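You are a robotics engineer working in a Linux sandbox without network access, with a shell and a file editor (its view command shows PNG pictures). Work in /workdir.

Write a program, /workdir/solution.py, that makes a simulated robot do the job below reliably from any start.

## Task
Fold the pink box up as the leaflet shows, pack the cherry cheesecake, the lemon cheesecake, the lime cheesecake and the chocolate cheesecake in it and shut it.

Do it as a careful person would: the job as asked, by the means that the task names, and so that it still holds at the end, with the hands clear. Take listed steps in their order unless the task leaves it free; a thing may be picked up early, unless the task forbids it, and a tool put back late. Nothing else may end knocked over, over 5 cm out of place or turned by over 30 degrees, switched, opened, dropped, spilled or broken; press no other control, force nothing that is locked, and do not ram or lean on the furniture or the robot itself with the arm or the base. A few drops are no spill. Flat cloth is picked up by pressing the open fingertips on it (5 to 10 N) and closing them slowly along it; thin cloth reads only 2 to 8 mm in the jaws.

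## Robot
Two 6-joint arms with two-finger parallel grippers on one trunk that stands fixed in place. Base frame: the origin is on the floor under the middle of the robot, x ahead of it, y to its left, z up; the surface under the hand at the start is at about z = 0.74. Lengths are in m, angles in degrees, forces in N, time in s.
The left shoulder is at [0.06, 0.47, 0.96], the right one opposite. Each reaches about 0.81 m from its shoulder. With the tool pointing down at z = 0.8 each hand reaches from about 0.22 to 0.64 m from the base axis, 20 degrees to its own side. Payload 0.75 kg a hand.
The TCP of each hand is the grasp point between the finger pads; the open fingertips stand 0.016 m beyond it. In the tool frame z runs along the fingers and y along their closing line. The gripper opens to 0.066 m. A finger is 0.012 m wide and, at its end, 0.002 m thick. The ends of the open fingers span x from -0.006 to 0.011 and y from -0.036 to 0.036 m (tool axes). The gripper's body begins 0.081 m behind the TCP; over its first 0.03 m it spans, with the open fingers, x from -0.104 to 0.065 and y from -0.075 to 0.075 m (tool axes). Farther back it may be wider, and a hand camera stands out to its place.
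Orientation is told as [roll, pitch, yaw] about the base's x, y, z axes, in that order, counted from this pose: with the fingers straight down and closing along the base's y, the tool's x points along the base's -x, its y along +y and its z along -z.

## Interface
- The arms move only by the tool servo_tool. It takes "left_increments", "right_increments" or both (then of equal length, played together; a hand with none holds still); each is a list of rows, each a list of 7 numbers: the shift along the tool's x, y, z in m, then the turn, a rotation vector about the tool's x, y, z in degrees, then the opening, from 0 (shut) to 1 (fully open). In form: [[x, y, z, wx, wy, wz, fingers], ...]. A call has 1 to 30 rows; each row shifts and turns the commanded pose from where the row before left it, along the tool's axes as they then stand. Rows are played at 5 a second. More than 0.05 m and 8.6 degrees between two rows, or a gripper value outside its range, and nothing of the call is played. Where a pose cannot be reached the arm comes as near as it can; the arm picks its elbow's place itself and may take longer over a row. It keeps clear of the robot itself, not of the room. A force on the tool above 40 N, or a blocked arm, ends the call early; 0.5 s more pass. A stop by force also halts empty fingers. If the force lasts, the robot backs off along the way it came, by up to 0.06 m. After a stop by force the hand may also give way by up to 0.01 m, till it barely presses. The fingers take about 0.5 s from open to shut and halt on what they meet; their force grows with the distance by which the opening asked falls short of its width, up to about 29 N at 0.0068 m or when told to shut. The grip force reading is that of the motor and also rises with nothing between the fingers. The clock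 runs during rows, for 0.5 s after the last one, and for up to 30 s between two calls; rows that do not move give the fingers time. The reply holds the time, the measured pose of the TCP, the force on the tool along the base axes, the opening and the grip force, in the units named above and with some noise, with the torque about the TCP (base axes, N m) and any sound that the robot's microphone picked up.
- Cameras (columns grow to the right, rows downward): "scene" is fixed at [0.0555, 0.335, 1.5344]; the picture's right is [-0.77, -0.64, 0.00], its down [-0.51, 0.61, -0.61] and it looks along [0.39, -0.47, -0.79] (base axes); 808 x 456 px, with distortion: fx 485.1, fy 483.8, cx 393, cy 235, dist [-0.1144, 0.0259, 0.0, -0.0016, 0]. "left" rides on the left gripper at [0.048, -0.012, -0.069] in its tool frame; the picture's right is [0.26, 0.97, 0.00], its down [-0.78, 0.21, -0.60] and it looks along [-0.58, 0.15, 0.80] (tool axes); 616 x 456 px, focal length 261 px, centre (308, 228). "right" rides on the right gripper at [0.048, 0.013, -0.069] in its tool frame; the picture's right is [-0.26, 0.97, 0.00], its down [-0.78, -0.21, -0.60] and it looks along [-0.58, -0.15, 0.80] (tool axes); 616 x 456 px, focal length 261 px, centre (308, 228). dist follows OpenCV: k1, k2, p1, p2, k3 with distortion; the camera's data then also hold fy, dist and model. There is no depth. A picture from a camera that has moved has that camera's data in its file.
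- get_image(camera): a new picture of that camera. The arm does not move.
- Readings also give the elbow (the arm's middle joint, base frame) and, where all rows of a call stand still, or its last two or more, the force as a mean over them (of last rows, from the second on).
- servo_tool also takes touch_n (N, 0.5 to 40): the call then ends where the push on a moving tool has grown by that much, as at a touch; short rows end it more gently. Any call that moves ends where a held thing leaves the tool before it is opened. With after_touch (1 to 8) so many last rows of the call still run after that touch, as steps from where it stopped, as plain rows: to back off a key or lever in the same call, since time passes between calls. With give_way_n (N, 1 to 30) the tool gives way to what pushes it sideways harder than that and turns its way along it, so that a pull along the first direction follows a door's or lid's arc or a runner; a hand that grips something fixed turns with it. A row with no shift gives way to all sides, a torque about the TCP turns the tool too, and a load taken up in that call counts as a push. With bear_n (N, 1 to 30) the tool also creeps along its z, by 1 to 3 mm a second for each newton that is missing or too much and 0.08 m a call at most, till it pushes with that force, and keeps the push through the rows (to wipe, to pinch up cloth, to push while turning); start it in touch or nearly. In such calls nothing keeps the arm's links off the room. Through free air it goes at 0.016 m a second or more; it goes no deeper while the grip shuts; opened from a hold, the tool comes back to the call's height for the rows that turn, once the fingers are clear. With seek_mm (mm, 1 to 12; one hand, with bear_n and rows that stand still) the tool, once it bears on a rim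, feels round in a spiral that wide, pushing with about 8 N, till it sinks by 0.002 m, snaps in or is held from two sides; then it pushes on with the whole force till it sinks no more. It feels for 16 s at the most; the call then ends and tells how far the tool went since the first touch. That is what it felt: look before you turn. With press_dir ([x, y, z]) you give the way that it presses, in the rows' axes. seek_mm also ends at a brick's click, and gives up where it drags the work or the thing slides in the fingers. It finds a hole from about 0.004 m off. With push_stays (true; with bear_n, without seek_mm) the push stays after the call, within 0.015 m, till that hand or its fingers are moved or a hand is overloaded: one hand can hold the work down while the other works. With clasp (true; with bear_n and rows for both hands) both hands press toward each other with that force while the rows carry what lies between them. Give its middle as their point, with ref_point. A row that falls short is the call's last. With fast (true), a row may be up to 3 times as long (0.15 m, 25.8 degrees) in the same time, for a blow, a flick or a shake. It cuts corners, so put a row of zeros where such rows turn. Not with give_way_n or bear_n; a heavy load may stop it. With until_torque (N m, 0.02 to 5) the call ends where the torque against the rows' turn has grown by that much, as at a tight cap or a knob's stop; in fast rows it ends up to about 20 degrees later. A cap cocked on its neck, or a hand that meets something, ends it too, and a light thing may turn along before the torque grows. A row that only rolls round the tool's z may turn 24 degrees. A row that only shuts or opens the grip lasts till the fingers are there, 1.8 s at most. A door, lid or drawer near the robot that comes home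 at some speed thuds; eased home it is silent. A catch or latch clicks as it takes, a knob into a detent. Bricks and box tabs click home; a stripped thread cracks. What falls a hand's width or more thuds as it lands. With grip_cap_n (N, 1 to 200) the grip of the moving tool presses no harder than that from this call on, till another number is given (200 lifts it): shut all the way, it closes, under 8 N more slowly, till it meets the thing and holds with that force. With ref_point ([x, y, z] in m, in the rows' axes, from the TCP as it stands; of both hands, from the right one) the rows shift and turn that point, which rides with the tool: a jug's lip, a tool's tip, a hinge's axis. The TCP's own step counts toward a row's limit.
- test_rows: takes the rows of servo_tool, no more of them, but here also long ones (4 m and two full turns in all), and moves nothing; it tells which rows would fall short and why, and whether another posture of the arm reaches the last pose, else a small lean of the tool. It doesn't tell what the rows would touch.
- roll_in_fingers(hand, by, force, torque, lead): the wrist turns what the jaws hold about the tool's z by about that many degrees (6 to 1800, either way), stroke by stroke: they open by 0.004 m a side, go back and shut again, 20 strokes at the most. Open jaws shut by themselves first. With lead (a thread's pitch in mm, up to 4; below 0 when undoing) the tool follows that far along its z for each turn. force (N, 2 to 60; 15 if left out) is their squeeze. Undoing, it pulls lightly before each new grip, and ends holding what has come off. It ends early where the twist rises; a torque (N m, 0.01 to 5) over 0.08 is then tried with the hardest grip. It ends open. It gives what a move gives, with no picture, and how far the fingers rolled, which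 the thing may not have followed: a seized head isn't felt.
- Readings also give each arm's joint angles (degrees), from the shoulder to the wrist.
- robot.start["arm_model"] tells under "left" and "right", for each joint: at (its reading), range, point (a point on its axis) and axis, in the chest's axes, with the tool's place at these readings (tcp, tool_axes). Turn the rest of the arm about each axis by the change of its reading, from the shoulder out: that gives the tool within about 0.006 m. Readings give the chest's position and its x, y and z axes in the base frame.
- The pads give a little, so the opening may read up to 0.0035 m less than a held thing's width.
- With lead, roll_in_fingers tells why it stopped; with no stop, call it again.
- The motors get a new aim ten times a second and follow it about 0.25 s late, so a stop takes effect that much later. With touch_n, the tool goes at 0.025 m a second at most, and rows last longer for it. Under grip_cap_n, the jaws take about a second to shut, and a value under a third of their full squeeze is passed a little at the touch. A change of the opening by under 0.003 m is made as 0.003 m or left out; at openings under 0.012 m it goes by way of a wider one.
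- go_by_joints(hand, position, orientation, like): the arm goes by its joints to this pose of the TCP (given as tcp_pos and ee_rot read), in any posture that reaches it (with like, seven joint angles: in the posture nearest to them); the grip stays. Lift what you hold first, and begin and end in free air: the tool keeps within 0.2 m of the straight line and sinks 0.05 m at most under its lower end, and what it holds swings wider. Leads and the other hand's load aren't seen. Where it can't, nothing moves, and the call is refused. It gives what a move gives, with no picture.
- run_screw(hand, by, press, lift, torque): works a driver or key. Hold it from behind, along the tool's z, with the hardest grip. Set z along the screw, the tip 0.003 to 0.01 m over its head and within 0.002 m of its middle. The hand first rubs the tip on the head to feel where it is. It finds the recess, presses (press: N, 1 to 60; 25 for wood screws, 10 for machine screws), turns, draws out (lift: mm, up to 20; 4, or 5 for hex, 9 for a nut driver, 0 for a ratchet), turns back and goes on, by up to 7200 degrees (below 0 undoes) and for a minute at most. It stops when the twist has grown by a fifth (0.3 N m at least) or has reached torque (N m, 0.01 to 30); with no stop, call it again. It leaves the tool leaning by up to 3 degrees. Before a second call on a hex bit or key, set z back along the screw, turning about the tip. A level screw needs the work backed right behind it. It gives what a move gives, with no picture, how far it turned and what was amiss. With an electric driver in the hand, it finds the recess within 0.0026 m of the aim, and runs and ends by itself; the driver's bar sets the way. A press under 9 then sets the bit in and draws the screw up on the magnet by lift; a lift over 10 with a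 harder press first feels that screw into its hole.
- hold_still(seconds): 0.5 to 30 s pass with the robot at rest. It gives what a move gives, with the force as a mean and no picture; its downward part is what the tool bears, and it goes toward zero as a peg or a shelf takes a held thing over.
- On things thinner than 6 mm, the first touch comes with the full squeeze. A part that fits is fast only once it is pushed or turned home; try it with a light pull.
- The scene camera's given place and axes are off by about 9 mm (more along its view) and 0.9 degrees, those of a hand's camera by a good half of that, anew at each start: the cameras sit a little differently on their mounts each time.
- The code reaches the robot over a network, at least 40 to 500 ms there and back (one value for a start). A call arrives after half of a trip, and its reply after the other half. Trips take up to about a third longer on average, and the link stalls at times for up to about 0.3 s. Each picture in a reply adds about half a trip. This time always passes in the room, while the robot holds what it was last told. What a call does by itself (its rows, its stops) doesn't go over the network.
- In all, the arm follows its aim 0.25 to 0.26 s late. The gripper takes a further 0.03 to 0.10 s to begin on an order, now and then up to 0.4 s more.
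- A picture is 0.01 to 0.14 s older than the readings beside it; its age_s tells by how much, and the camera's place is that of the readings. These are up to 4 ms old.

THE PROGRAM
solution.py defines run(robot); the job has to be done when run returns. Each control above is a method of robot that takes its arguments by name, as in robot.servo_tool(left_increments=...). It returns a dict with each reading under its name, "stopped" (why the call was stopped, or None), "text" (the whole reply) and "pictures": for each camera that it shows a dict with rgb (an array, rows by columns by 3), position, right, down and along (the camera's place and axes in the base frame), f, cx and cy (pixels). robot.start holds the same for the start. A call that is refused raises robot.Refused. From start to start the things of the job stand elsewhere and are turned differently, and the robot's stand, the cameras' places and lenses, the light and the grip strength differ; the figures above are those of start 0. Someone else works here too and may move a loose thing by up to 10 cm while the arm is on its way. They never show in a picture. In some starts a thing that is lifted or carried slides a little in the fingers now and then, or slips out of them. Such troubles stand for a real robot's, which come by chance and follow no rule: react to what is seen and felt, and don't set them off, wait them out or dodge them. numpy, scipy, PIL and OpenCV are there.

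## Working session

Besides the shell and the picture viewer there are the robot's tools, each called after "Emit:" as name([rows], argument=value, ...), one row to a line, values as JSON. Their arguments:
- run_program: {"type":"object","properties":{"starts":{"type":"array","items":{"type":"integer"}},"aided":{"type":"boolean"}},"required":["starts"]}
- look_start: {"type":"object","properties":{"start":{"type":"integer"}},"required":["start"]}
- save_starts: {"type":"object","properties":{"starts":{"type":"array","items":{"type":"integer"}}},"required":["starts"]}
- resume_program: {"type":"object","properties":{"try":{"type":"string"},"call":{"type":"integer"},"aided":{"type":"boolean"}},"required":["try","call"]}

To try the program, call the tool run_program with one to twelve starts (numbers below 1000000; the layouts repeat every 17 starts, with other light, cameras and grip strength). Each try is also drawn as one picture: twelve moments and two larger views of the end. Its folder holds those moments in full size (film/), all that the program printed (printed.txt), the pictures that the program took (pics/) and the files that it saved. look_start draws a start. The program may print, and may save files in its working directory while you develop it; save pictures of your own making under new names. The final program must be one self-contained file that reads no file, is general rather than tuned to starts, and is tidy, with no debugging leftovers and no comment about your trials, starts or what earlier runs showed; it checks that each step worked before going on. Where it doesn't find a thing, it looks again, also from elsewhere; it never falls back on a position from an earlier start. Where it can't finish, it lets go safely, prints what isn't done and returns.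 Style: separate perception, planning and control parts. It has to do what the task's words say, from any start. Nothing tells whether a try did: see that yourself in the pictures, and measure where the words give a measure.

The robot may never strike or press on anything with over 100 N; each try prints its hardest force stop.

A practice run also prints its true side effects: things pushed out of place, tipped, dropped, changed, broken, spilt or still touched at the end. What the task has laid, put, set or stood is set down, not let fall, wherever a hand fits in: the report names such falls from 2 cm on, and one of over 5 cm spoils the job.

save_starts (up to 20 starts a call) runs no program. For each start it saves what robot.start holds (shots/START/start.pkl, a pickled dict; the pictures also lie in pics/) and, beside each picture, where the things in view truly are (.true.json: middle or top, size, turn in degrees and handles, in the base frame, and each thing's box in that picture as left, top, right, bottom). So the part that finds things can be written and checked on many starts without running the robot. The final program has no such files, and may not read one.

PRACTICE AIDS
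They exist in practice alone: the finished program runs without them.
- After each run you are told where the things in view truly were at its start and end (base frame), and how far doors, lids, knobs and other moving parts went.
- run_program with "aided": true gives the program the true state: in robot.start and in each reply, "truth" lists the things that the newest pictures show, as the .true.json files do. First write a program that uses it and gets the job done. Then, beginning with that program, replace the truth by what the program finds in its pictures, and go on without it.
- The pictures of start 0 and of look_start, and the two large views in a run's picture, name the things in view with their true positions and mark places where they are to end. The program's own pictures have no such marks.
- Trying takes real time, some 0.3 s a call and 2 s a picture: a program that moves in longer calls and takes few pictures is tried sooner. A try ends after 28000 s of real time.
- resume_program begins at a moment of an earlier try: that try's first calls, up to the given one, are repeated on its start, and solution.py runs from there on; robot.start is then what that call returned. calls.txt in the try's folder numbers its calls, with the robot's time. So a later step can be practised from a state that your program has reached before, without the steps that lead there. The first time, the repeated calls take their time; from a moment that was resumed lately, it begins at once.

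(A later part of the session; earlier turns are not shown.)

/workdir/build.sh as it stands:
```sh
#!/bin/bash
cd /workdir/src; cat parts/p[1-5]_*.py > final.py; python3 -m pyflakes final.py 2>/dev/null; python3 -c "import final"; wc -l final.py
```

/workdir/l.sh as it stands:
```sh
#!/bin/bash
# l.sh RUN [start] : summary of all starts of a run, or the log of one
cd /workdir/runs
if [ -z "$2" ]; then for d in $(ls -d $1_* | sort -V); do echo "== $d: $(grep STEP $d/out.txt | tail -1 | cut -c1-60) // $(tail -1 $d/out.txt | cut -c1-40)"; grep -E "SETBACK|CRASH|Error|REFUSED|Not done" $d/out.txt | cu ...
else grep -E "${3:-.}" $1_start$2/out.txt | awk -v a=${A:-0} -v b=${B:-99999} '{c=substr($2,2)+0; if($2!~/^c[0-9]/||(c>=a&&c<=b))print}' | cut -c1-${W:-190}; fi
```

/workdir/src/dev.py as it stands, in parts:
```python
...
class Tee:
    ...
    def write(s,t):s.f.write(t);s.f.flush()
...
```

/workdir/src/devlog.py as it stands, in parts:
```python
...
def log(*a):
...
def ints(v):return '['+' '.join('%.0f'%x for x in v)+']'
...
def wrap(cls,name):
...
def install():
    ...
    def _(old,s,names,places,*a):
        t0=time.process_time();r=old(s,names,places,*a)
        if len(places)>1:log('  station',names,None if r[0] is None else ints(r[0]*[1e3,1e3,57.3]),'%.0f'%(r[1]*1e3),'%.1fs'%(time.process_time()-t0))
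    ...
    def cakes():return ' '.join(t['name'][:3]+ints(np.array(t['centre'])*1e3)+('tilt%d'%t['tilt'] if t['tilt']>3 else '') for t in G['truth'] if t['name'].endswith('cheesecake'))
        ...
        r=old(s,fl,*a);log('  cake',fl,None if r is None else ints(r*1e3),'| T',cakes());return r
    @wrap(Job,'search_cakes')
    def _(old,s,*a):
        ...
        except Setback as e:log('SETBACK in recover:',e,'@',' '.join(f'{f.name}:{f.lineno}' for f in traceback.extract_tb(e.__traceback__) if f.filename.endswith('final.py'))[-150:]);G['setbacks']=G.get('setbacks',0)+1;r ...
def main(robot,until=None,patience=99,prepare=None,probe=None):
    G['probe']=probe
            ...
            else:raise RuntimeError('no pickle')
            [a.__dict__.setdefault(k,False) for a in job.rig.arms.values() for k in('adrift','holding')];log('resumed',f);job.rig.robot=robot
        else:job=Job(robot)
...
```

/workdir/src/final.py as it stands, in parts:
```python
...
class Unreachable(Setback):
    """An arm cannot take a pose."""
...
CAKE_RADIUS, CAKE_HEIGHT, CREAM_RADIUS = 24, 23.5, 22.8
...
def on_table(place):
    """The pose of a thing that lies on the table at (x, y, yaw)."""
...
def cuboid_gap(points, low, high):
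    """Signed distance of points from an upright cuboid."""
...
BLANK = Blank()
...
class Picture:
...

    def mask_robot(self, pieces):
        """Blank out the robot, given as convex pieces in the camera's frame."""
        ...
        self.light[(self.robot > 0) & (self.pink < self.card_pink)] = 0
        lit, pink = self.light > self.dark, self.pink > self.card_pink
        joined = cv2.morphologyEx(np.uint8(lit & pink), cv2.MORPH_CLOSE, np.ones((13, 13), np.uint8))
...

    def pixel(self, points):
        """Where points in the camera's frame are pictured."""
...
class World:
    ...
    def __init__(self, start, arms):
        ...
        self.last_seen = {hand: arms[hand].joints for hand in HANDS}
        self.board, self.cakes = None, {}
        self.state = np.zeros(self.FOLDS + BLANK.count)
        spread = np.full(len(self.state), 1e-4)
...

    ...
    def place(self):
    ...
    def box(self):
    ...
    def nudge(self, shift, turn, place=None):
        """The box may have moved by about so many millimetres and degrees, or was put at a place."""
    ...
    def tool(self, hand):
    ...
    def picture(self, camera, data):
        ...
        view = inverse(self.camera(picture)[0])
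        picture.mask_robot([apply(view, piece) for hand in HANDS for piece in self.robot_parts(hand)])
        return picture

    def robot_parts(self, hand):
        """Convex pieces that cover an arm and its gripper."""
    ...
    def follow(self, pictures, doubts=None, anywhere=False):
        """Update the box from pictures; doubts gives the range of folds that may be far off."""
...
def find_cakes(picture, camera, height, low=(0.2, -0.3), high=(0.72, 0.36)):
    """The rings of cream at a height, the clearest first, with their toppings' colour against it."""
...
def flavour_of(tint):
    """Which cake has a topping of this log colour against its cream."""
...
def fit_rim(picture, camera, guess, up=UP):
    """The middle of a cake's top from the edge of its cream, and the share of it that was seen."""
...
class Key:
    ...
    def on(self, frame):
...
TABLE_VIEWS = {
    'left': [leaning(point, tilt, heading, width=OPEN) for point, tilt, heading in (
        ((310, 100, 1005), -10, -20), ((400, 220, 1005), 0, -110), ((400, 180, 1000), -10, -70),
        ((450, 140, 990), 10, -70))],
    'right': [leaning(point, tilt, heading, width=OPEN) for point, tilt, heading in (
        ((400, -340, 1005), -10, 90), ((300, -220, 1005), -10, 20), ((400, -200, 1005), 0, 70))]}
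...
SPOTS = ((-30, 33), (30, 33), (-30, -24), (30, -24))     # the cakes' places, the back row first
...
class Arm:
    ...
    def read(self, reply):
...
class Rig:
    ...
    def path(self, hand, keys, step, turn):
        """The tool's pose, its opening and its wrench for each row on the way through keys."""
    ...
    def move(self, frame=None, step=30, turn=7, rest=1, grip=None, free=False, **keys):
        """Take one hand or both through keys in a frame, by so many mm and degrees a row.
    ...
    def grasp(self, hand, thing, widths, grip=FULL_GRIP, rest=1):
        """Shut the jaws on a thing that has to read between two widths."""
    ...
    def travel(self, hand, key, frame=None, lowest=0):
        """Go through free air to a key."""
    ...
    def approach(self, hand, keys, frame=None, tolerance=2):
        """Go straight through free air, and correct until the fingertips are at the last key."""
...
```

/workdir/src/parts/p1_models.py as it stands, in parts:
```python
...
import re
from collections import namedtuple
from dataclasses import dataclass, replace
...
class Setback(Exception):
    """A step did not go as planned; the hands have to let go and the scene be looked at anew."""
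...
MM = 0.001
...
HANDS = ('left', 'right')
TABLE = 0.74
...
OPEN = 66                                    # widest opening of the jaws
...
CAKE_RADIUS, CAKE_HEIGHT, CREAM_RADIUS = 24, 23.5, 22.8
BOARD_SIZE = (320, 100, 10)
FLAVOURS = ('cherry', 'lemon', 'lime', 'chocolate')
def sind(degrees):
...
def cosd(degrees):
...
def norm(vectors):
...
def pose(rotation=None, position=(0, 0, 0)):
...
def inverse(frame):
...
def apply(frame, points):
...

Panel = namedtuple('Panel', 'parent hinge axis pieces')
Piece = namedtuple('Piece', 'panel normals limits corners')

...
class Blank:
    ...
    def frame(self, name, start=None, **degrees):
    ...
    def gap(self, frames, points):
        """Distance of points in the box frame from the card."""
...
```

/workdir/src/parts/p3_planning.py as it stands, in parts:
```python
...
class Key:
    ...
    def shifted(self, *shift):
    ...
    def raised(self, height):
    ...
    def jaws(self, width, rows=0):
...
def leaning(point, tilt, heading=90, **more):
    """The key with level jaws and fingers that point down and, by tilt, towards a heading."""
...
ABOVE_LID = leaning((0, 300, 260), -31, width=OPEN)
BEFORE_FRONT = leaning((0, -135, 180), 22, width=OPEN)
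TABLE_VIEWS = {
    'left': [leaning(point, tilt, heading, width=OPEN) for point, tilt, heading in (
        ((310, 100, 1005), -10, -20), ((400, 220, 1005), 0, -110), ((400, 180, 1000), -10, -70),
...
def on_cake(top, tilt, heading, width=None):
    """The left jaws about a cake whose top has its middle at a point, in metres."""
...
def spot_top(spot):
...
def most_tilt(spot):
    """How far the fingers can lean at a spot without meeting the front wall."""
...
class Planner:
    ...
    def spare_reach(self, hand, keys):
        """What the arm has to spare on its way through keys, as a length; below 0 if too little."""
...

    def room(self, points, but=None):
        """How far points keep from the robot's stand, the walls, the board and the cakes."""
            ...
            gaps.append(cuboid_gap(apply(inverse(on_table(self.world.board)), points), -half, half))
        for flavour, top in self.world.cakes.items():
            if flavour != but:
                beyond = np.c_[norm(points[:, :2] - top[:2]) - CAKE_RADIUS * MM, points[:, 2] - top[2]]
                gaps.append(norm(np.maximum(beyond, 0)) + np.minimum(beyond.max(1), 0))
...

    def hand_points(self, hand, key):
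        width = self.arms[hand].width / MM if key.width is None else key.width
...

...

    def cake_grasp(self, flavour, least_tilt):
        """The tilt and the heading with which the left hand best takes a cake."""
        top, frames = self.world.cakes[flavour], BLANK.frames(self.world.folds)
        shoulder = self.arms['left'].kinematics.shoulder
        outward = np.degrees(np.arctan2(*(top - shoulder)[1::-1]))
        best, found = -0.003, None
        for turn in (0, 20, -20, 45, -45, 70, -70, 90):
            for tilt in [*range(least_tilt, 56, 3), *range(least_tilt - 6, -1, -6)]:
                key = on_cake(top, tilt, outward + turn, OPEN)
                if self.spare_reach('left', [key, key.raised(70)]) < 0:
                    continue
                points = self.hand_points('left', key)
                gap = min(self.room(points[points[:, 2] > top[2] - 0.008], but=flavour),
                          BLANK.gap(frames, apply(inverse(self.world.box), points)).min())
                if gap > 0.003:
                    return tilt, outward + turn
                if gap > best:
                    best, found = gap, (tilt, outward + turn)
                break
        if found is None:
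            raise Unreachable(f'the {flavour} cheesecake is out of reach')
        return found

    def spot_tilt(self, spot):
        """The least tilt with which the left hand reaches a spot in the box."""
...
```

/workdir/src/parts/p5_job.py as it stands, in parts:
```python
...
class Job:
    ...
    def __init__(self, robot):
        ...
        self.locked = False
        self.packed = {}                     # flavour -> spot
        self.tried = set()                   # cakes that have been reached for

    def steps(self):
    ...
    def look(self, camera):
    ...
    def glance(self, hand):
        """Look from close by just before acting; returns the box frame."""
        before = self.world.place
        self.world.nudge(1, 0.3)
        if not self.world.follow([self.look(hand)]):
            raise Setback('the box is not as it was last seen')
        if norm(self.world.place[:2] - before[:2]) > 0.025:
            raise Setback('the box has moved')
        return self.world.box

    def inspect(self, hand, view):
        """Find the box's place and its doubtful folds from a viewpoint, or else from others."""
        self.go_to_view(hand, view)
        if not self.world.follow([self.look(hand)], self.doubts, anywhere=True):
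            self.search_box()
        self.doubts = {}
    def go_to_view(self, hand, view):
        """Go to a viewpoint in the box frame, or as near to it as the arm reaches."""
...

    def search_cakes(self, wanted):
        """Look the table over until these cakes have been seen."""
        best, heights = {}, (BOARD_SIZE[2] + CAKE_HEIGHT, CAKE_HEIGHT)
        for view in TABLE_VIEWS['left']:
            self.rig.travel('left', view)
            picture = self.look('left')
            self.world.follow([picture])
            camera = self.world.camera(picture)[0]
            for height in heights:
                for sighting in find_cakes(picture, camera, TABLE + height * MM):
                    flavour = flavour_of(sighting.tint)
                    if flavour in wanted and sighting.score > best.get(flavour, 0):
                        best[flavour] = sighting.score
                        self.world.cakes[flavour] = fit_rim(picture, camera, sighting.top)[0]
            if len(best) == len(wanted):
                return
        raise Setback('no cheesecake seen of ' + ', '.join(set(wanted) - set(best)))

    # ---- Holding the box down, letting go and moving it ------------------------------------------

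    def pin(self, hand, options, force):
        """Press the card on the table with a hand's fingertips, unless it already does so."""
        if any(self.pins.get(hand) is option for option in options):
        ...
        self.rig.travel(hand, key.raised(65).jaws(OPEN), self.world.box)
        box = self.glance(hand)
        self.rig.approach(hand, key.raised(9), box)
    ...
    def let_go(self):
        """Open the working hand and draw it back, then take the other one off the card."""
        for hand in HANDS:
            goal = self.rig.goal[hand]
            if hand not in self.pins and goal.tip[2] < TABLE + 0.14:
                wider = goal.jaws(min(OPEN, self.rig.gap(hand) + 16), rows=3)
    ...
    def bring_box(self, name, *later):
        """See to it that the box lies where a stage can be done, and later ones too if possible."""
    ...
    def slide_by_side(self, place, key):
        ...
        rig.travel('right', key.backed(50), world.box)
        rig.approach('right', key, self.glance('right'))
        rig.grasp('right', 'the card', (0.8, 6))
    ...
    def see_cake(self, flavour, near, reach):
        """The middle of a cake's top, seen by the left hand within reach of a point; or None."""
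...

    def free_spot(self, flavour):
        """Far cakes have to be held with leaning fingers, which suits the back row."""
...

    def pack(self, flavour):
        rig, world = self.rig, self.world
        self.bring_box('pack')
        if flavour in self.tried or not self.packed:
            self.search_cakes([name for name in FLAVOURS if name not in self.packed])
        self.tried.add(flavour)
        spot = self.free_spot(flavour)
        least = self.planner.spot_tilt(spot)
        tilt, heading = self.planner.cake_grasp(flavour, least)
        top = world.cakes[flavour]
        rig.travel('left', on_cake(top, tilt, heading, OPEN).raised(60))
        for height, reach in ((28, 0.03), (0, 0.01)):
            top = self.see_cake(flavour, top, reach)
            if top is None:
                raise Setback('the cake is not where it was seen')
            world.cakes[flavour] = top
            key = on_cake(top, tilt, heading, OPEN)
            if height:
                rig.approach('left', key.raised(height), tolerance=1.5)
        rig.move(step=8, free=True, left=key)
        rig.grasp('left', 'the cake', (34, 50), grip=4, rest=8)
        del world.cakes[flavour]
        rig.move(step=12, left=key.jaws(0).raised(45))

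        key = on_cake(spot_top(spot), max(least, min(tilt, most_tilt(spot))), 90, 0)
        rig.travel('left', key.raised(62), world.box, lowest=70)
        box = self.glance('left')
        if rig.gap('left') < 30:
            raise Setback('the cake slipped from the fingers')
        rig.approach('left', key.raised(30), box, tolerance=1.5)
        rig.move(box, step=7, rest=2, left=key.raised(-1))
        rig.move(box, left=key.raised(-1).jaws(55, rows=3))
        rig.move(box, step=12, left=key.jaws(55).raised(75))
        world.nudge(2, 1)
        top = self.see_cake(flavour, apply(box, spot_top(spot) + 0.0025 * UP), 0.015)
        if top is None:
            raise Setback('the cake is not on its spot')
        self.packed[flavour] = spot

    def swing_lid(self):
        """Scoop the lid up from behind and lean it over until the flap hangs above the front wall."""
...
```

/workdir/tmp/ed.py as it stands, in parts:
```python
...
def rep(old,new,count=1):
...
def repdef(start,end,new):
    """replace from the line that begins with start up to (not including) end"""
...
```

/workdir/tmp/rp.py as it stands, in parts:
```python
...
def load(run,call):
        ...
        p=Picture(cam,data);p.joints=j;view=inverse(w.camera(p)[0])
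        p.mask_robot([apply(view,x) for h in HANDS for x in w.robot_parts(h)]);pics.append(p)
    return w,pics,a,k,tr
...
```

View /workdir/tmp/m1.png

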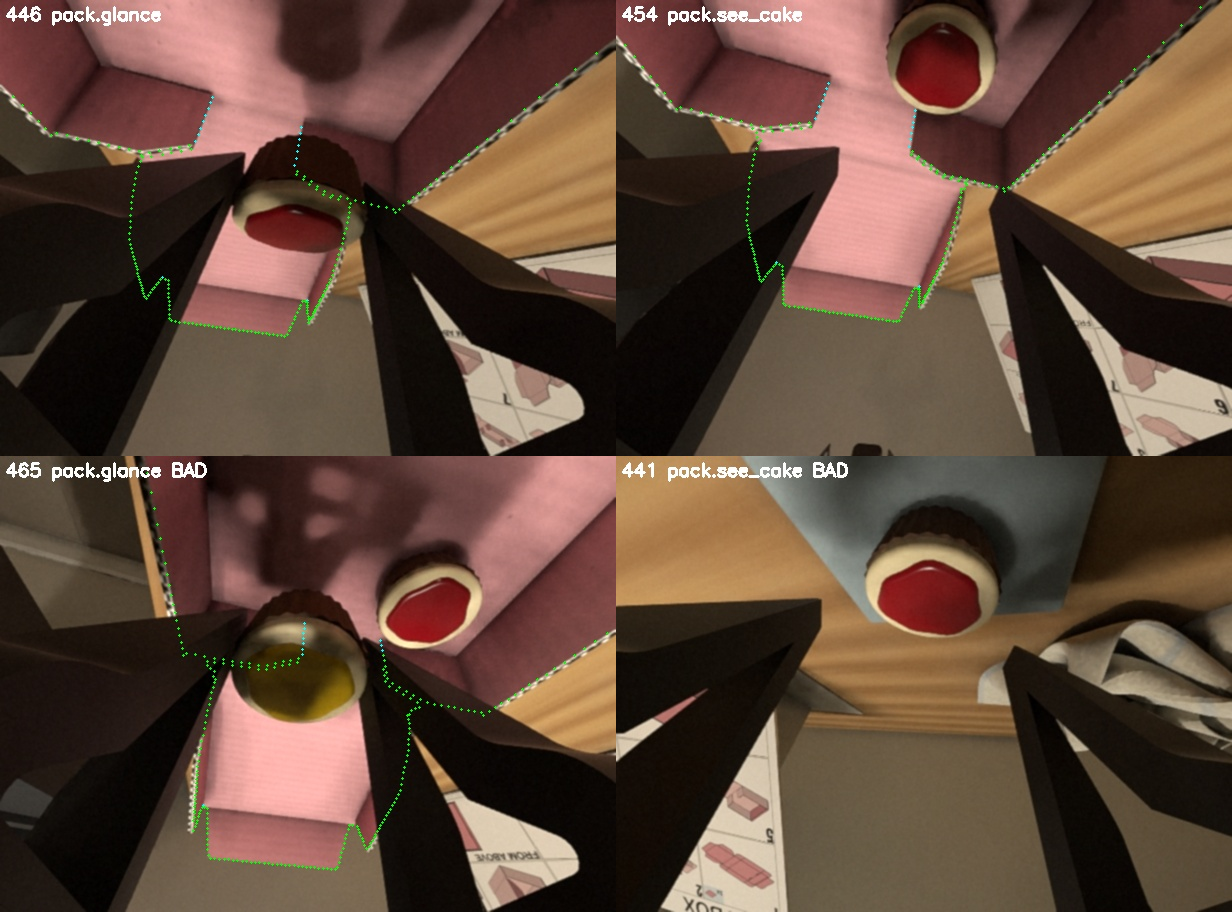

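```bash
cd /workdir; sed -n 1,62p src/parts/p1_models.py; cat > tmp/e63.py <<'EOF'
from ed import *
repdef("    def mask_robot(self, pieces):","        lit, pink = self.light > self.dark",'''    def covered(self, pieces):
        """The mask of convex pieces that are given by their corners in the camera's frame."""
        mask = np.zeros((self.height, self.width), np.uint8)
        for corners in pieces:
            if corners[:, 2].min() > 0.012:
                pixels = np.clip(self.pixel(corners), -3000, 3000).astype(np.int32)
                cv2.fillConvexPoly(mask, cv2.convexHull(pixels), 1)
        return cv2.dilate(mask, np.ones((5, 5), np.uint8)).astype(np.float32)

    def sort_pixels(self, robot, cakes):
        """Blank out the robot and the cakes, and let the other pixels vote for or against card."""
        self.robot = self.covered(robot)
        self.light[(self.robot > 0) & (self.pink < self.card_pink) | (self.covered(cakes) > 0)] = 0
''')
rep("""        self.board, self.cakes = None, {}
""","""        self.board = None
        self.cakes = {}                      # flavour -> the middle of a loose cake's top
        self.packed = {}                     # flavour -> the same of a packed one, in the box frame
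        self.held = None                     # the frame of a cake's top in the left tool's
""")
rep("""        picture.mask_robot([apply(view, piece) for hand in HANDS for piece in self.robot_parts(hand)])
        return picture
""","""        cakes = [pose(position=top) for top in self.cake_tops().values()]
        cakes += [] if self.held is None else [self.tool('left') @ self.held]
        picture.sort_pixels([apply(view, part) for hand in HANDS for part in self.robot_parts(hand)],
                            [apply(view @ cake, CAKE_HULL) for cake in cakes])
        return picture

    def cake_tops(self):
        return {**self.cakes, **{name: apply(self.box, top) for name, top in self.packed.items()}}
""")
rep("""Panel = namedtuple('Panel', 'parent hinge axis pieces')
""","""CAKE_HULL = np.array([(26 * cosd(bearing), 26 * sind(bearing), height)
                      for bearing in range(0, 360, 30) for height in (2, -CAKE_HEIGHT)]) * MM

Panel = namedtuple('Panel', 'parent hinge axis pieces')
""")
rep("""        for flavour, top in self.world.cakes.items():
            if flavour != but:
                beyond""","""        for flavour, top in self.world.cakes.items():
            if flavour != but:
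                beyond""")
rep("""        self.packed = {}                     # flavour -> spot
        self.tried = set()                   # cakes that have been reached for
""","""        self.spots = list(SPOTS)             # those that are still free
        self.tried = Counter()               # how often each cake has been reached for
        self.taken_from = None               # the key at which the cake in the hand was taken
""")
rep('''        """Open the working hand and draw it back, then take the other one off the card."""
''','''        """Open the working hand and draw it back, then take the other one off the card."""
        if self.world.held is not None:
            self.put_back()
''')
repdef("    def search_cakes(self, wanted):","    # ---- Holding the box down",'''    def search_cakes(self, wanted):
        """Look the table over, and the box once it is a tray, until these cakes have been seen."""
        world, best = self.world, {}
        views = TABLE_VIEWS['left'] + [ABOVE_TRAY.on(world.box)] * self.locked
        for view in views[:1] + views[:0:-1]:
            self.go_to_view('left', view.on(inverse(world.box)))
            picture = self.look('left')
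            world.follow([picture])
            camera = world.camera(picture)[0]
            packed = [apply(world.box, top) for top in world.packed.values()]
            for height in (BOARD_SIZE[2] + CAKE_HEIGHT, CAKE_HEIGHT):
                for sighting in find_cakes(picture, camera, TABLE + height * MM):
                    flavour = flavour_of(sighting.tint)
                    if flavour in wanted and sighting.score > best.get(flavour, 0) \\
                            and all(norm(sighting.top - top) > 0.025 for top in packed):
                        best[flavour] = sighting.score
                        world.cakes[flavour] = fit_rim(picture, camera, sighting.top)[0]
            if len(best) == len(wanted):
                return
        raise Setback('no cheesecake seen of ' + ', '.join(set(wanted) - set(best)))

''')
rep("""BEFORE_FRONT = leaning((0, -135, 180), 22, width=OPEN)
""","""BEFORE_FRONT = leaning((0, -135, 180), 22, width=OPEN)
ABOVE_TRAY = leaning((0, 0, 150), 30, width=OPEN)
""")
repdef("    def free_spot(self, flavour):","    def swing_lid(self):",'''    def pack(self, flavour):
        rig, world = self.rig, self.world
        waiting = [name for name in FLAVOURS if name not in world.packed]
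        self.bring_box('pack')
        if self.tried[flavour] or not world.packed:
            self.search_cakes(waiting)
        self.tried[flavour] += 1

        # Far cakes have to be held with leaning fingers, which suits the back row.
        shoulder = rig.arms['left'].kinematics.shoulder
        waiting.sort(key=lambda name: -norm(world.cakes[name] - shoulder))
        spot = self.spots[waiting.index(flavour)]
        least = self.planner.spot_tilt(spot)
        tilt = self.take_cake(flavour, least)
        self.place_cake(on_cake(spot_top(spot), max(least, min(tilt, most_tilt(spot))), 90, 0))
        top = self.see_cake(flavour, apply(world.box, spot_top(spot)),
                            0.008 if self.tried[flavour] < 2 else 0.015)
        if top is None:
            raise Setback('the cake is not on its spot')
        world.packed[flavour] = apply(inverse(world.box), top)
        self.spots.remove(spot)

    def take_cake(self, flavour, least_tilt):
        """Lift a cake with a light grip; returns the fingers' tilt."""
        rig, world = self.rig, self.world
        tilt, heading = self.planner.cake_grasp(flavour, least_tilt)
        top = world.cakes[flavour]
        rig.travel('left', on_cake(top, tilt, heading, OPEN).raised(60))
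        for height, reach in ((28, 0.03), (0, 0.01)):
            top = self.see_cake(flavour, top, reach)
            if top is None:
                raise Setback('the cake is not where it was seen')
            world.cakes[flavour] = top
            key = on_cake(top, tilt, heading, OPEN)
            if height:
                rig.approach('left', key.raised(height), tolerance=1.5)
        rig.move(step=8, free=True, left=key)
        rig.grasp('left', 'the cake', (34, 50), grip=4, rest=8)
        del world.cakes[flavour]
        self.taken_from, world.held = key.jaws(0), inverse(key.pose) @ pose(position=top)
        rig.move(step=12, left=self.taken_from.raised(45))
        return tilt

    def place_cake(self, key):
        """Carry the cake to a key in the box, allowing for how it is seen to sit in the fingers."""
        rig, world = self.rig, self.world
        rig.travel('left', key.raised(65), world.box, lowest=73)
        picture = self.glance('left')
        if rig.gap('left') < 30:
            raise Setback('the cake slipped from the fingers')
        cake = world.tool('left') @ world.held
        top, share = fit_rim(picture, world.camera(picture)[0], cake[:3, 3], cake[:3, 2])
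        slid = np.clip((top - cake[:3, 3]) @ world.box[:3, :3] / MM, -8, 8) * (share > 0.3)
        key = key.shifted(*-slid)
        rig.approach('left', key.raised(35), world.box, tolerance=2)
        self.set_down(key.on(world.box))
        world.nudge(2, 1)

    def set_down(self, key):
        rig = self.rig
        rig.move(step=7, rest=2, left=key.raised(-1))
        self.world.held = None
        rig.move(left=key.raised(-1).jaws(55, rows=3))
        rig.move(step=12, left=key.jaws(55).raised(75))

    def put_back(self):
        """Set a cake that is still in the fingers down where it was taken."""
        if self.rig.gap('left') > 30:
            self.rig.travel('left', self.taken_from.raised(40), lowest=73)
            self.set_down(self.taken_from)
        self.world.held = None

''')
rep('''        """Look from close by just before acting; returns the box frame."""
        before = self.world.place
        self.world.nudge(1, 0.3)
        if not self.world.follow([self.look(hand)]):
''','''        """Check the box from close by just before acting; returns the picture."""
        before, picture = self.world.place, self.look(hand)
        self.world.nudge(1, 0.3)
        if not self.world.follow([picture]):
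''')
rep("""            raise Setback('the box has moved')
        return self.world.box
""","""            raise Setback('the box has moved')
        return picture

    def aim(self, hand):
        \"\"\"The box frame after a glance.\"\"\"
        self.glance(hand)
        return self.world.box
""")
rep("box = self.glance(","box = self.aim(",0)
rep("key, self.glance(","key, self.aim(",0)
rep("from collections import namedtuple","from collections import Counter, namedtuple")
EOF
cd tmp; python3 e63.py; cd ..; ./build.sh; grep -n "glance\|self.packed\|\.aim(" src/parts/p5_job.py
```

```text
"""Fold the pink box up, pack the four cheesecakes in it and shut it.

The file has five parts: models, perception, planning, control and the job itself.

The box frame has its origin under the middle of the box's base. Its x axis points to the right
side, its y axis to the back wall and the lid, its z axis up. Poses and the world's state are in
metres and radians. Dimensions and planned moves are written in millimetres and degrees.
"""
import contextlib
import functools
import itertools
import re
from collections import namedtuple
from dataclasses import dataclass, replace

import cv2
import numpy as np
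from scipy.spatial import ConvexHull
from scipy.spatial.transform import Rotation


class Setback(Exception):
    """A step did not go as planned; the hands have to let go and the scene be looked at anew."""


class Unreachable(Setback):
    """An arm cannot take a pose."""


class Refusal(Setback):
    """The robot did not take a call, and nothing has moved."""


class Slipped(Setback):
    """What the fingers held has left them."""


# ==================================================================================================
# Models: rigid motions, the arms, the hands and the card blank
# ==================================================================================================

MM = 0.001
UP = np.array([0.0, 0.0, 1.0])
HANDS = ('left', 'right')
TABLE = 0.74
FINGERS_DOWN = np.diag([-1.0, 1.0, -1.0])
TIP = np.array([2.5, 0, 16]) * MM            # between the fingertips, in the tool frame
OPEN = 66                                    # widest opening of the jaws
BLADE = 1.75                                 # thickness of a fingertip
CARD = 3                                     # thickness of the card
CAKE_RADIUS, CAKE_HEIGHT, CREAM_RADIUS = 24, 23.5, 22.8
BOARD_SIZE = (320, 100, 10)
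FLAVOURS = ('cherry', 'lemon', 'lime', 'chocolate')


def sind(degrees):
    return np.sin(np.radians(degrees))


def cosd(degrees):
    return np.cos(np.radians(degrees))

2562 final.py
65:    def glance(self, hand):
76:        """The box frame after a glance."""
77:        self.glance(hand)
152:        box = self.aim(hand)
235:        rig.approach('right', key, self.aim('right'))
249:        rig.approach('left', key, self.aim('left'))
278:        self.glance('right')
360:        box = self.aim('right')
400:        box = self.aim('left')
422:            box = self.aim('left')
594:        picture = self.glance('left')
642:        box = self.aim('left')
678:        box = self.aim('left')
```

```bash
cd /workdir; cat > tmp/e64.py <<'EOF'
from ed import *
repdef("    def room(self, points, but=None):","    def hand_points(",'''    def room(self, points, cakes=None):
        """How far points keep from the stand, the walls, the board and the cakes outside the box."""
        gaps = [cuboid_gap(points, *self.STAND), self.SIDEWAYS - np.abs(points[:, 1])]
        if self.world.board is not None:
            half = np.array(BOARD_SIZE) * MM * [0.5, 0.5, 1]
            gaps.append(cuboid_gap(apply(inverse(on_table(self.world.board)), points), -half, half))
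        if cakes is None:
            cakes = [top for top in self.world.cakes.values()
                     if norm(top[:2] - self.world.place[:2]) > 0.085]
        for top in cakes:
            beyond = np.c_[norm(points[:, :2] - top[:2]) - CAKE_RADIUS * MM, points[:, 2] - top[2]]
            gaps.append(norm(np.maximum(beyond, 0)) + np.minimum(beyond.max(1), 0))
        return np.min(gaps)

''')
repdef("    def cake_grasp(self, flavour, least_tilt):","    def spot_tilt(",'''    def cake_grasp(self, flavour, least_tilt):
        """The tilt, the heading and the opening with which the left hand best takes a cake."""
        others, frames = self.world.cake_tops(), BLANK.frames(self.world.folds)
        top = others.pop(flavour)
        outward = np.degrees(np.arctan2(*(top - self.arms['left'].kinematics.shoulder)[1::-1]))
        best, found = -0.003, None
        for width, turn in itertools.product((OPEN, 56), (0, 20, -20, 45, -45, 70, -70, 90, -90)):
            for tilt in [*range(least_tilt, 56, 3), *range(least_tilt - 6, -1, -6)]:
                key = on_cake(top, tilt, outward + turn, width)
                if self.spare_reach('left', [key, key.raised(70)]) < 0:
                    continue
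                points = self.hand_points('left', key)
                gap = min(self.room(points[points[:, 2] > top[2] - 0.008], others.values()),
                          BLANK.gap(frames, apply(inverse(self.world.box), points)).min())
                if gap > 0.003:
                    return tilt, outward + turn, width
                if gap > best:
                    best, found = gap, (tilt, outward + turn, width)
                break
        if found is None:
            raise Unreachable(f'the {flavour} cheesecake is out of reach')
        return found

''')
rep("""        tilt, heading = self.planner.cake_grasp(flavour, least_tilt)
        top = world.cakes[flavour]
        rig.travel('left', on_cake(top, tilt, heading, OPEN).raised(60))
""","""        grasp, top = self.planner.cake_grasp(flavour, least_tilt), world.cakes[flavour]
        rig.travel('left', on_cake(top, *grasp).raised(60))
""")
rep("            key = on_cake(top, tilt, heading, OPEN)\n","            key = on_cake(top, *grasp)\n")
rep("""        rig.move(step=12, left=self.taken_from.raised(45))
        return tilt
""","""        rig.move(step=12, left=self.taken_from.raised(45))
        return grasp[0]
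""")
EOF
cd tmp; python3 e64.py; cd ..; ./build.sh
python3 - <<'EOF'
s=open('/workdir/src/devlog.py').read()
s=s.replace("    @wrap(Job,'search_cakes')","""    def rim(pic,cam,guess,up=None,old=F.fit_rim):
        if up is None:return old(pic,cam,guess)
        r=old(pic,cam,guess,up);log('  inhand',ints((r[0]-guess)*1e3),'share %.2f'%r[1],ints(r[0]*1e3),'| T',cakes());return r
    F.fit_rim=rim
    @wrap(Job,'search_cakes')""")
s=s.replace("log('resumed',f);","log('resumed',f);upgrade(job);")
s=s.replace("def main(","""def upgrade(job):
    w=job.world
    if not hasattr(w,'packed'):w.packed={};w.held=None;job.spots=list(SPOTS);job.tried=Counter();job.taken_from=None
def main(""")
open('/workdir/src/devlog.py','w').write(s)
s=open('/workdir/tmp/rp.py').read()
s=s.replace("p.mask_robot([apply(view,x) for h in HANDS for x in w.robot_parts(h)]);","w.__dict__.setdefault('packed',{});w.__dict__.setdefault('held',None);ck=[pose(position=t) for t in w.cake_tops().values()]+([] if w.held is None else [w.tool('left')@w.held]);p.sort_pixels([apply(view,x) for h in HANDS for x in w.robot_parts(h)],[apply(view@c,CAKE_HULL) for c in ck]);")
open('/workdir/tmp/rp.py','w').write(s)
EOF
```

```text
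2563 final.py
```

Emit:
resume_program(try="055_start4", call=407, aided=true)

```text
start 4: the program ran to its end; ended at 1079 s after 136 calls; force stops 0; side effects: none; picture: runs/059_start4/film.png
truly, at the start (base frame, m): pink box middle [0.416, -0.178, 0.741], turned -168.0 degrees; cherry cheesecake middle [0.618, 0.057, 0.762], turned 82.0 degrees; pink box inside top [0.417, -0.18, 0.743], turned -168.0 degrees; lemon cheesecake middle [0.539, 0.069, 0.762], turned 132.0 degrees; lime cheesecake middle [0.459, 0.08, 0.762], turned -178.0 degrees; chocolate cheesecake middle [0.38, 0.091, 0.762], turned -128.0 degrees; pink box right side middle [0.313, -0.2, 0.741], turned to -0.0 degrees (shut 90.0, open 0.0); pink box inner wall middle [0.383, -0.022, 0.741], turned to 0.0 degrees (shut 90.0, open 0.0); pink box right back ear middle [0.334, -0.301, 0.741], turned to 0.0 degrees (shut 90.0, open 0.0); cake board middle [0.499, 0.074, 0.745], turned 82.0 degrees; pink box back wall middle [0.438, -0.279, 0.741], turned to -0.0 degrees (shut 90.0, open 0.0); pink box wall top middle [0.389, -0.049, 0.741], turned to -0.0 degrees (shut 90.0, open 0.0); pink box right front ear middle [0.291, -0.097, 0.741], turned to -0.0 degrees (shut 90.0, open 0.0); pink box front wall middle [0.395, -0.076, 0.741], turned to -0.0 degrees (shut 90.0, open 0.0); pink box left side middle [0.52, -0.156, 0.741], turned to -0.0 degrees (shut 90.0, open 0.0); pink box right lid wing middle [0.365, -0.399, 0.741], turned to 0.0 degrees (shut 90.0, open 0.0)
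truly, at the end (base frame, m): pink box wall top middle [0.321, -0.003, 0.791], turned to 86.8 degrees (shut 90.0, open 0.0); pink box front wall middle [0.321, 0.0, 0.766], turned to 89.5 degrees (shut 90.0, open 0.0); pink box inner wall middle [0.322, -0.006, 0.767], turned to 93.7 degrees (shut 90.0, open 0.0); pink box lid flap middle [0.322, -0.011, 0.771], turned to 85.9 degrees (shut 90.0, open 0.0); cake board middle [0.499, 0.074, 0.745], turned 82.0 degrees; pink box back wall middle [0.334, -0.159, 0.766], turned to 87.4 degrees (shut 90.0, open 0.0); pink box lid middle [0.328, -0.086, 0.791], turned to 92.3 degrees (shut 90.0, open 0.0); pink box left side middle [0.409, -0.072, 0.766], turned to 89.2 degrees (shut 90.0, open 0.0); pink box right lid wing middle [0.251, -0.089, 0.772], turned to 91.1 degrees (shut 90.0, open 0.0); pink box right side middle [0.246, -0.085, 0.766], turned to 89.2 degrees (shut 90.0, open 0.0); box leaflet middle [0.72, -0.347, 0.873], turned -103.0 degrees; cheesecloth middle [0.747, 0.146, 0.761], its own corners [[0.721, 0.132, 0.742], [0.703, 0.241, 0.765], [0.766, 0.169, 0.806], [0.818, 0.024, 0.741]], 23% lying open
truly, parts that move: pink box right side turns from 90 (shut) to 0 (open) degrees: -0 at the start, -0 to 89.6 on the way, 89.2 at the end; pink box inner wall turns from 90 (shut) to 0 (open) degrees: 0 at the start, 0 to 105.4 on the way, 93.7 at the end; pink box right back ear turns from 90 (shut) to 0 (open) degrees: 0 at the start, 0 to 90.3 on the way, 89.4 at the end; pink box back wall turns from 90 (shut) to 0 (open) degrees: -0 at the start, -0 to 90.5 on the way, 87.4 at the end; pink box wall top turns from 90 (shut) to 0 (open) degrees: -0 at the start, -0 to 86.8 on the way, 86.8 at the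 end; pink box right front ear turns from 90 (shut) to 0 (open) degrees: -0 at the start, -0 to -0 on the way, -0 at the end; pink box front wall turns from 90 (shut) to 0 (open) degrees: -0 at the start, -0 to 90.5 on the way, 89.5 at the end; pink box left side turns from 90 (shut) to 0 (open) degrees: -0 at the start, -0 to 89.2 on the way, 89.2 at the end
```

```bash
cd /workdir; A=436 W=230 ./l.sh 059 4 'see|cake|STEP|SETB|station|!|probe|CRASH|Error|File|inhand|shut|swing|tuck' | grep -v "BAD 0/0" | sed -E 's/sR[0-9]+ sL[0-9]+ bR[0-9]+ bL[0-9]+ fR[0-9]+ fL[0-9]+ //' | tail -95
```

```text
 906 c457     m pack.take_cake.approach l tip [-215 -138 40] err [3 -3 -5] F [7 -6 1] w65.8 sq0
 907 c458     m pack.take_cake.approach l tip [-217 -136 42] err [1 -1 -2] F [7 -6 2] w65.8 sq0
 908 c459     m pack.take_cake.approach l tip [-218 -135 44] err [0 -0 -0] F [2 -2 -1] w65.8 sq0
 908 c460   cake lemon [535 65 773] | T che[360 -115 755] lem[539 69 762] lim[459 80 762] cho[380 91 762]
 910 c461     m pack.take_cake l tip [-217 -137 17] err [1 -1 -0] F [-1 2 1] w65.8 sq0
 913 c462     m take_cake.grasp.set_jaws l tip [-216 -137 15] err [1 -1 -2] F [1 -1 3] w41.3 sq3
 915 c463     m pack.take_cake l tip [-218 -135 64] err [0 1 2] F [-0 0 -3] w40.4 sq2
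 919 c464     m pack.place_cake.travel l tip [30 35 69] err [-0 0 -4] F [-1 2 2] w40.4 sq3
 919 c465   see pack.place_cake.glance l ok 97/112 s0.001 c5089 0.2s E[327 -84 183] wR93 wL94 F90 T75 I102 B16 L8 P55 | T[331 -79 184]
 919 c465   inhand [1 -2 0] share 0.12 [301 -122 826] | T che[360 -115 755] lem[302 -119 817] lim[459 80 762] cho[380 91 762]
 921 c466     m pack.place_cake.approach l tip [30 35 42] err [0 1 -0] F [-2 3 1] w40.4 sq3
 923 c467     m pack.place_cake.set_down l tip [31 35 8] err [1 0 1] F [1 -3 2] w40.4 sq2
 925 c468     m pack.place_cake.set_down l tip [31 34 9] err [1 -0 2] F [3 -7 0] w55.4 sq0
 928 c469     m pack.place_cake.set_down l tip [31 35 86] err [1 1 3] F [0 -1 -3] w55.4 sq0
 928 c470   see pack.see_cake l ok 156/165 s0.077 c4917 0.2s E[325 -85 184] wR93 wL94 F90 T75 I102 B16 L8 P56 | T[328 -79 184]
 928 c470   cake lemon [296 -122 766] | T che[360 -115 755] lem[299 -118 755] lim[459 80 762] cho[380 91 762]
 928 c470 STEP pack the lime cheesecake 08:46:39 cpu 11
 932 c471     m pack.take_cake.travel l tip [-143 -149 74] err [-0 -0 3] F [-1 2 3] w66.0 sq0
 932 c472   see pack.take_cake.see_cake l ok 15/22 s0.000 c857 0.1s E[325 -84 184] wR93 wL94 F90 T75 I102 B16 L8 P56 | T[328 -79 184]
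 932 c472   cake lime [458 75 774] | T che[360 -115 755] lem[299 -118 755] lim[459 80 762] cho[380 91 762]
 933 c473     m pack.take_cake.approach l tip [-141 -150 46] err [1 0 0] F [0 1 2] w66.0 sq0
 933 c474   see pack.take_cake.see_cake l ok 10/12 s0.000 c488 0.1s E[325 -84 184] wR93 wL94 F90 T75 I102 B16 L8 P56 | T[328 -79 184]
 933 c474   cake lime [458 75 774] | T che[360 -115 755] lem[299 -118 755] lim[459 80 762] cho[380 91 762]
 935 c475     m pack.take_cake l tip [-143 -150 18] err [-0 1 0] F [-0 2 2] w66.0 sq0
 940 c476     m take_cake.grasp.set_jaws l tip [-142 -152 14] err [1 -1 -4] F [2 -2 3] w40.3 sq3
 942 c477     m pack.take_cake l tip [-143 -151 64] err [-1 0 2] F [1 -1 -3] w40.2 sq2
 944 c478     m pack.place_cake.travel l tip [-28 -22 71] err [2 1 -1] F [-0 0 1] w40.2 sq3
 944 c479   see pack.place_cake.glance l ok 106/111 s0.000 c5518 0.2s E[325 -84 184] wR93 wL94 F89 T76 I103 B16 L8 P56 | T[328 -79 184]
 944 c479   inhand [-3 -0 3] share 0.28 [349 -60 831] | T che[360 -115 755] lem[299 -118 755] lim[354 -58 819] cho[380 91 762]
 946 c480     m pack.place_cake.approach l tip [-29 -22 42] err [1 1 -1] F [-0 2 1] w40.2 sq3
 948 c481     m pack.place_cake.set_down l tip [-28 -24 6] err [2 -0 -1] F [2 -3 3] w40.3 sq2
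 950 c482     m pack.place_cake.set_down l tip [-28 -24 6] err [2 -1 -1] F [-1 1 0] w55.3 sq0
 952 c483     m pack.place_cake.set_down l tip [-30 -20 86] err [0 3 4] F [0 -1 -3] w55.3 sq0
 952 c484   see pack.see_cake l ok 137/144 s0.044 c5115 0.2s E[325 -84 184] wR93 wL94 F89 T76 I103 B16 L8 P56 | T[328 -79 184]
 952 c484   cake lime [350 -62 765] | T che[360 -115 755] lem[299 -118 755] lim[353 -57 755] cho[380 91 762]
 952 c484 STEP pack the chocolate cheesecake 08:47:17 cpu 13
 956 c485     m pack.take_cake.travel l tip [-63 -166 72] err [1 -0 -0] F [-1 0 2] w66.0 sq0
 956 c486   see pack.take_cake.see_cake l ok 55/57 s0.000 c821 0.2s E[325 -84 184] wR93 wL94 F90 T76 I104 B16 L8 P56 | T[328 -79 184]
 956 c486   cake chocolate [378 87 772] | T che[360 -115 755] lem[299 -118 755] lim[353 -57 755] cho[380 91 762]
 958 c487     m pack.take_cake.approach l tip [-63 -166 44] err [1 0 0] F [-1 1 2] w66.0 sq0
 958 c488   see pack.take_cake.see_cake l ok 42/45 s0.000 c542 0.1s E[325 -83 184] wR93 wL94 F90 T75 I104 B16 L8 P56 | T[328 -79 184]
 958 c488   cake chocolate [378 87 772] | T che[360 -115 755] lem[299 -118 755] lim[353 -57 755] cho[380 91 762]
 959 c489     m pack.take_cake l tip [-64 -167 16] err [-0 0 0] F [-0 1 1] w66.0 sq0
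 963 c490     m take_cake.grasp.set_jaws l tip [-63 -169 12] err [1 -2 -4] F [0 -1 2] w40.7 sq2
 965 c491     m pack.take_cake l tip [-66 -165 64] err [-2 2 3] F [-1 1 -4] w39.0 sq3
 967 c492     m pack.place_cake.travel l tip [29 -24 71] err [-1 -0 -2] F [-1 3 0] w39.0 sq3
 967 c493   see pack.place_cake.glance l ok 81/85 s0.003 c5548 0.2s E[325 -84 184] wR93 wL94 F90 T75 I104 B16 L8 P56 | T[328 -79 184]
 967 c493   inhand [-1 -2 0] share 0.27 [294 -63 828] | T che[360 -115 755] lem[299 -118 755] lim[353 -57 755] cho[296 -59 821]
 969 c494     m pack.place_cake.approach l tip [30 -23 42] err [-0 1 -0] F [-1 1 2] w39.0 sq3
 971 c495     m pack.place_cake.set_down l tip [30 -24 6] err [0 -0 -1] F [0 -2 2] w39.0 sq3
 973 c496     m pack.place_cake.set_down l tip [31 -24 5] err [1 0 -1] F [-0 0 2] w54.9 sq0
 975 c497     m pack.place_cake.set_down l tip [29 -21 89] err [-1 3 7] F [-1 2 -3] w55.0 sq0
 975 c498   see pack.see_cake l ok 144/152 s0.028 c5228 0.3s E[325 -84 184] wR93 wL94 F90 T75 I104 B16 L8 P56 | T[327 -79 184]
 975 c498   cake chocolate [292 -64 766] | T che[360 -115 755] lem[298 -118 755] lim[356 -56 755] cho[294 -59 755]
 975 c498 STEP shut the box 08:47:55 cpu 15
 978 c499     m shut.go_to_view.travel l tip [0 -135 182] err [0 0 2] F [-4 6 0] w66.0 sq0
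 980 c501   see shut.inspect r ok 125/129 s0.006 c1329 0.1s E[325 -83 184] wR93 wL95 F90 T75 I104 B15 L8 P53 | T[327 -79 184]
 983 c502     m shut.swing_lid.travel r tip [1 292 123] err [1 -0 1] F [-1 0 2] w66.0 sq0
 985 c503     m shut.swing_lid r tip [-4 249 25] err [-4 1 3] F [-3 1 -0] w66.0 sq0
 991 c504     m shut.swing_lid r tip [-1 66 173] err [-1 0 -1] F [4 3 1] w66.0 sq0
 991 c505       probe bR90 bL89 wR92 wL93 F90 T73 I105 B81 L20 P56
 995 c506     m shut.swing_lid r tip [1 20 76] err [1 -2 -1] F [4 3 3] w65.9 sq0
 995 c507       probe sR89 sL89 bR90 bL90 wR92 wL93 T73 B90 L67 P55
 996 c509   see shut.inspect l ok 119/125 s0.000 c1009 0.9s E[324 -84 184] wR93 wL94 F89 T75 I104 B91 L67 P54 | T[327 -79 185]
1001 c510     m shut.tuck.travel l tip [1 -83 134] err [1 -0 -1] F [-1 0 2] w27.3 sq0
1001 c511   see tuck.aim.glance l ok 52/62 s0.000 c1795 0.2s E[325 -83 184] wR93 wL94 F89 T75 I104 B91 L66 P54 | T[327 -79 185]
1003 c512     m shut.tuck.approach l tip [-1 -70 117] err [-1 1 2] F [2 -5 2] w27.3 sq0
1004 c513     m shut.tuck.approach l tip [-1 -70 116] err [-1 1 1] F [3 -4 0] w27.3 sq0
1005 c514     m shut.tuck l tip [-1 -61 108] err [-1 1 1] F [3 -7 2] w27.6 sq1
1005 c515       probe sR89 sL89 bR90 bL90 wR92 wL93 F90 T73 B90 L68 P63
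1009 c516     m shut.tuck.approach r tip [-1 97 34] err [-1 -0 -1] F [2 2 2] w66.0 sq0
1010 c517     m shut.tuck r tip [-1 86 34] err [-1 -1 -0] F [3 2 2] w66.0 sq0
1010 c518       probe sR89 sL89 bR90 bL90 wR92 wL93 F90 T73 B88 L70 P61
1012 c519     m shut.tuck l tip [-4 -46 100] err [-4 2 3] F [3 -8 3] w27.8 sq2
1012 c519     m shut.tuck r tip [-3 87 34] err [-3 -1 -1] F [3 6 2] w66.0 sq0
1012 c520       probe sR89 sL89 bR89 bL89 wR92 wL93 F90 T73 B85 L70 P106
1014 c521     m shut.tuck l tip [-2 -54 72] err [-2 1 2] F [-1 -2 3] w28.3 sq2
1014 c522       probe sR89 sL89 bR89 bL89 wR91 wL92 F90 T73 B86 L81 P102
1018 c523     m shut.tuck l tip [-1 -59 72] err [-1 1 1] F [3 -7 2] w30.9 sq0
1018 c524       probe sR89 sL89 bR89 bL89 wR91 wL92 F90 T73 I105 B87 L84 P92
1023 c525     m shut.tuck l tip [-0 -62 54] err [-0 -0 2] F [-1 3 21] w31.1 sq0
1023 c526       probe sR89 sL89 bR90 bL89 wR91 wL92 F90 T73 B87 L92 P88
1026 c527     m shut.tuck l tip [-1 -62 103] err [-1 -0 2] F [1 -1 -3] w30.9 sq0
1026 c527     m shut.tuck r tip [-0 110 68] err [-0 0 -2] F [-4 -2 -3] w66.0 sq0
1026 c528       probe sR89 sL89 bR90 bL89 wR91 wL92 F90 T73 I105 B87 L92 P88
1029 c530   see shut.inspect l ok 145/162 s0.000 c922 0.4s E[323 -84 184] wR93 wL94 F90 T75 I104 B87 L93 P88 | T[327 -79 184]
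1032 c531     m shut.travel l tip [-0 -73 90] err [-0 0 -0] F [3 -7 -0] w65.9 sq0
1032 c532   see shut.aim.glance l ok 95/106 s0.002 c2226 0.2s E[324 -84 184] wR93 wL94 F89 T75 I104 B88 L93 P88 | T[327 -79 184]
1034 c533     m shut.approach l tip [0 -72 61] err [0 1 -0] F [-0 0 2] w65.9 sq0
1036 c534     m shut l tip [0 -73 54] err [0 0 2] F [0 -0 24] w65.9 sq0
1036 c535       probe sR89 sL89 bR90 bL89 wR91 wL92 F90 T80 I101 B87 L92 P86
1064 c537     m shut l tip [0 -72 101] err [0 1 1] F [0 -1 -3] w65.9 sq0
1064 c538       probe sR89 sL89 bR89 bL89 wR91 wL92 F90 T87 I94 B87 L92 P86
1067 c540   see shut.inspect l ok 145/160 s0.000 c924 0.8s E[324 -84 184] wR93 wL94 F90 T75 I104 B87 L92 P88 | T[327 -79 185] OFF T87 I94
1079 c543 PRINT The box is folded, packed and shut.
```

```bash
cd /workdir; nproc; cp -r src/parts tmp/parts_060; cat > solution.py <<'EOF'
import sys;sys.path.insert(0,'/workdir/src')
import devlog
def run(robot):devlog.main(robot,patience=3,probe='lever|lock$')
EOF
```

```text
2
```

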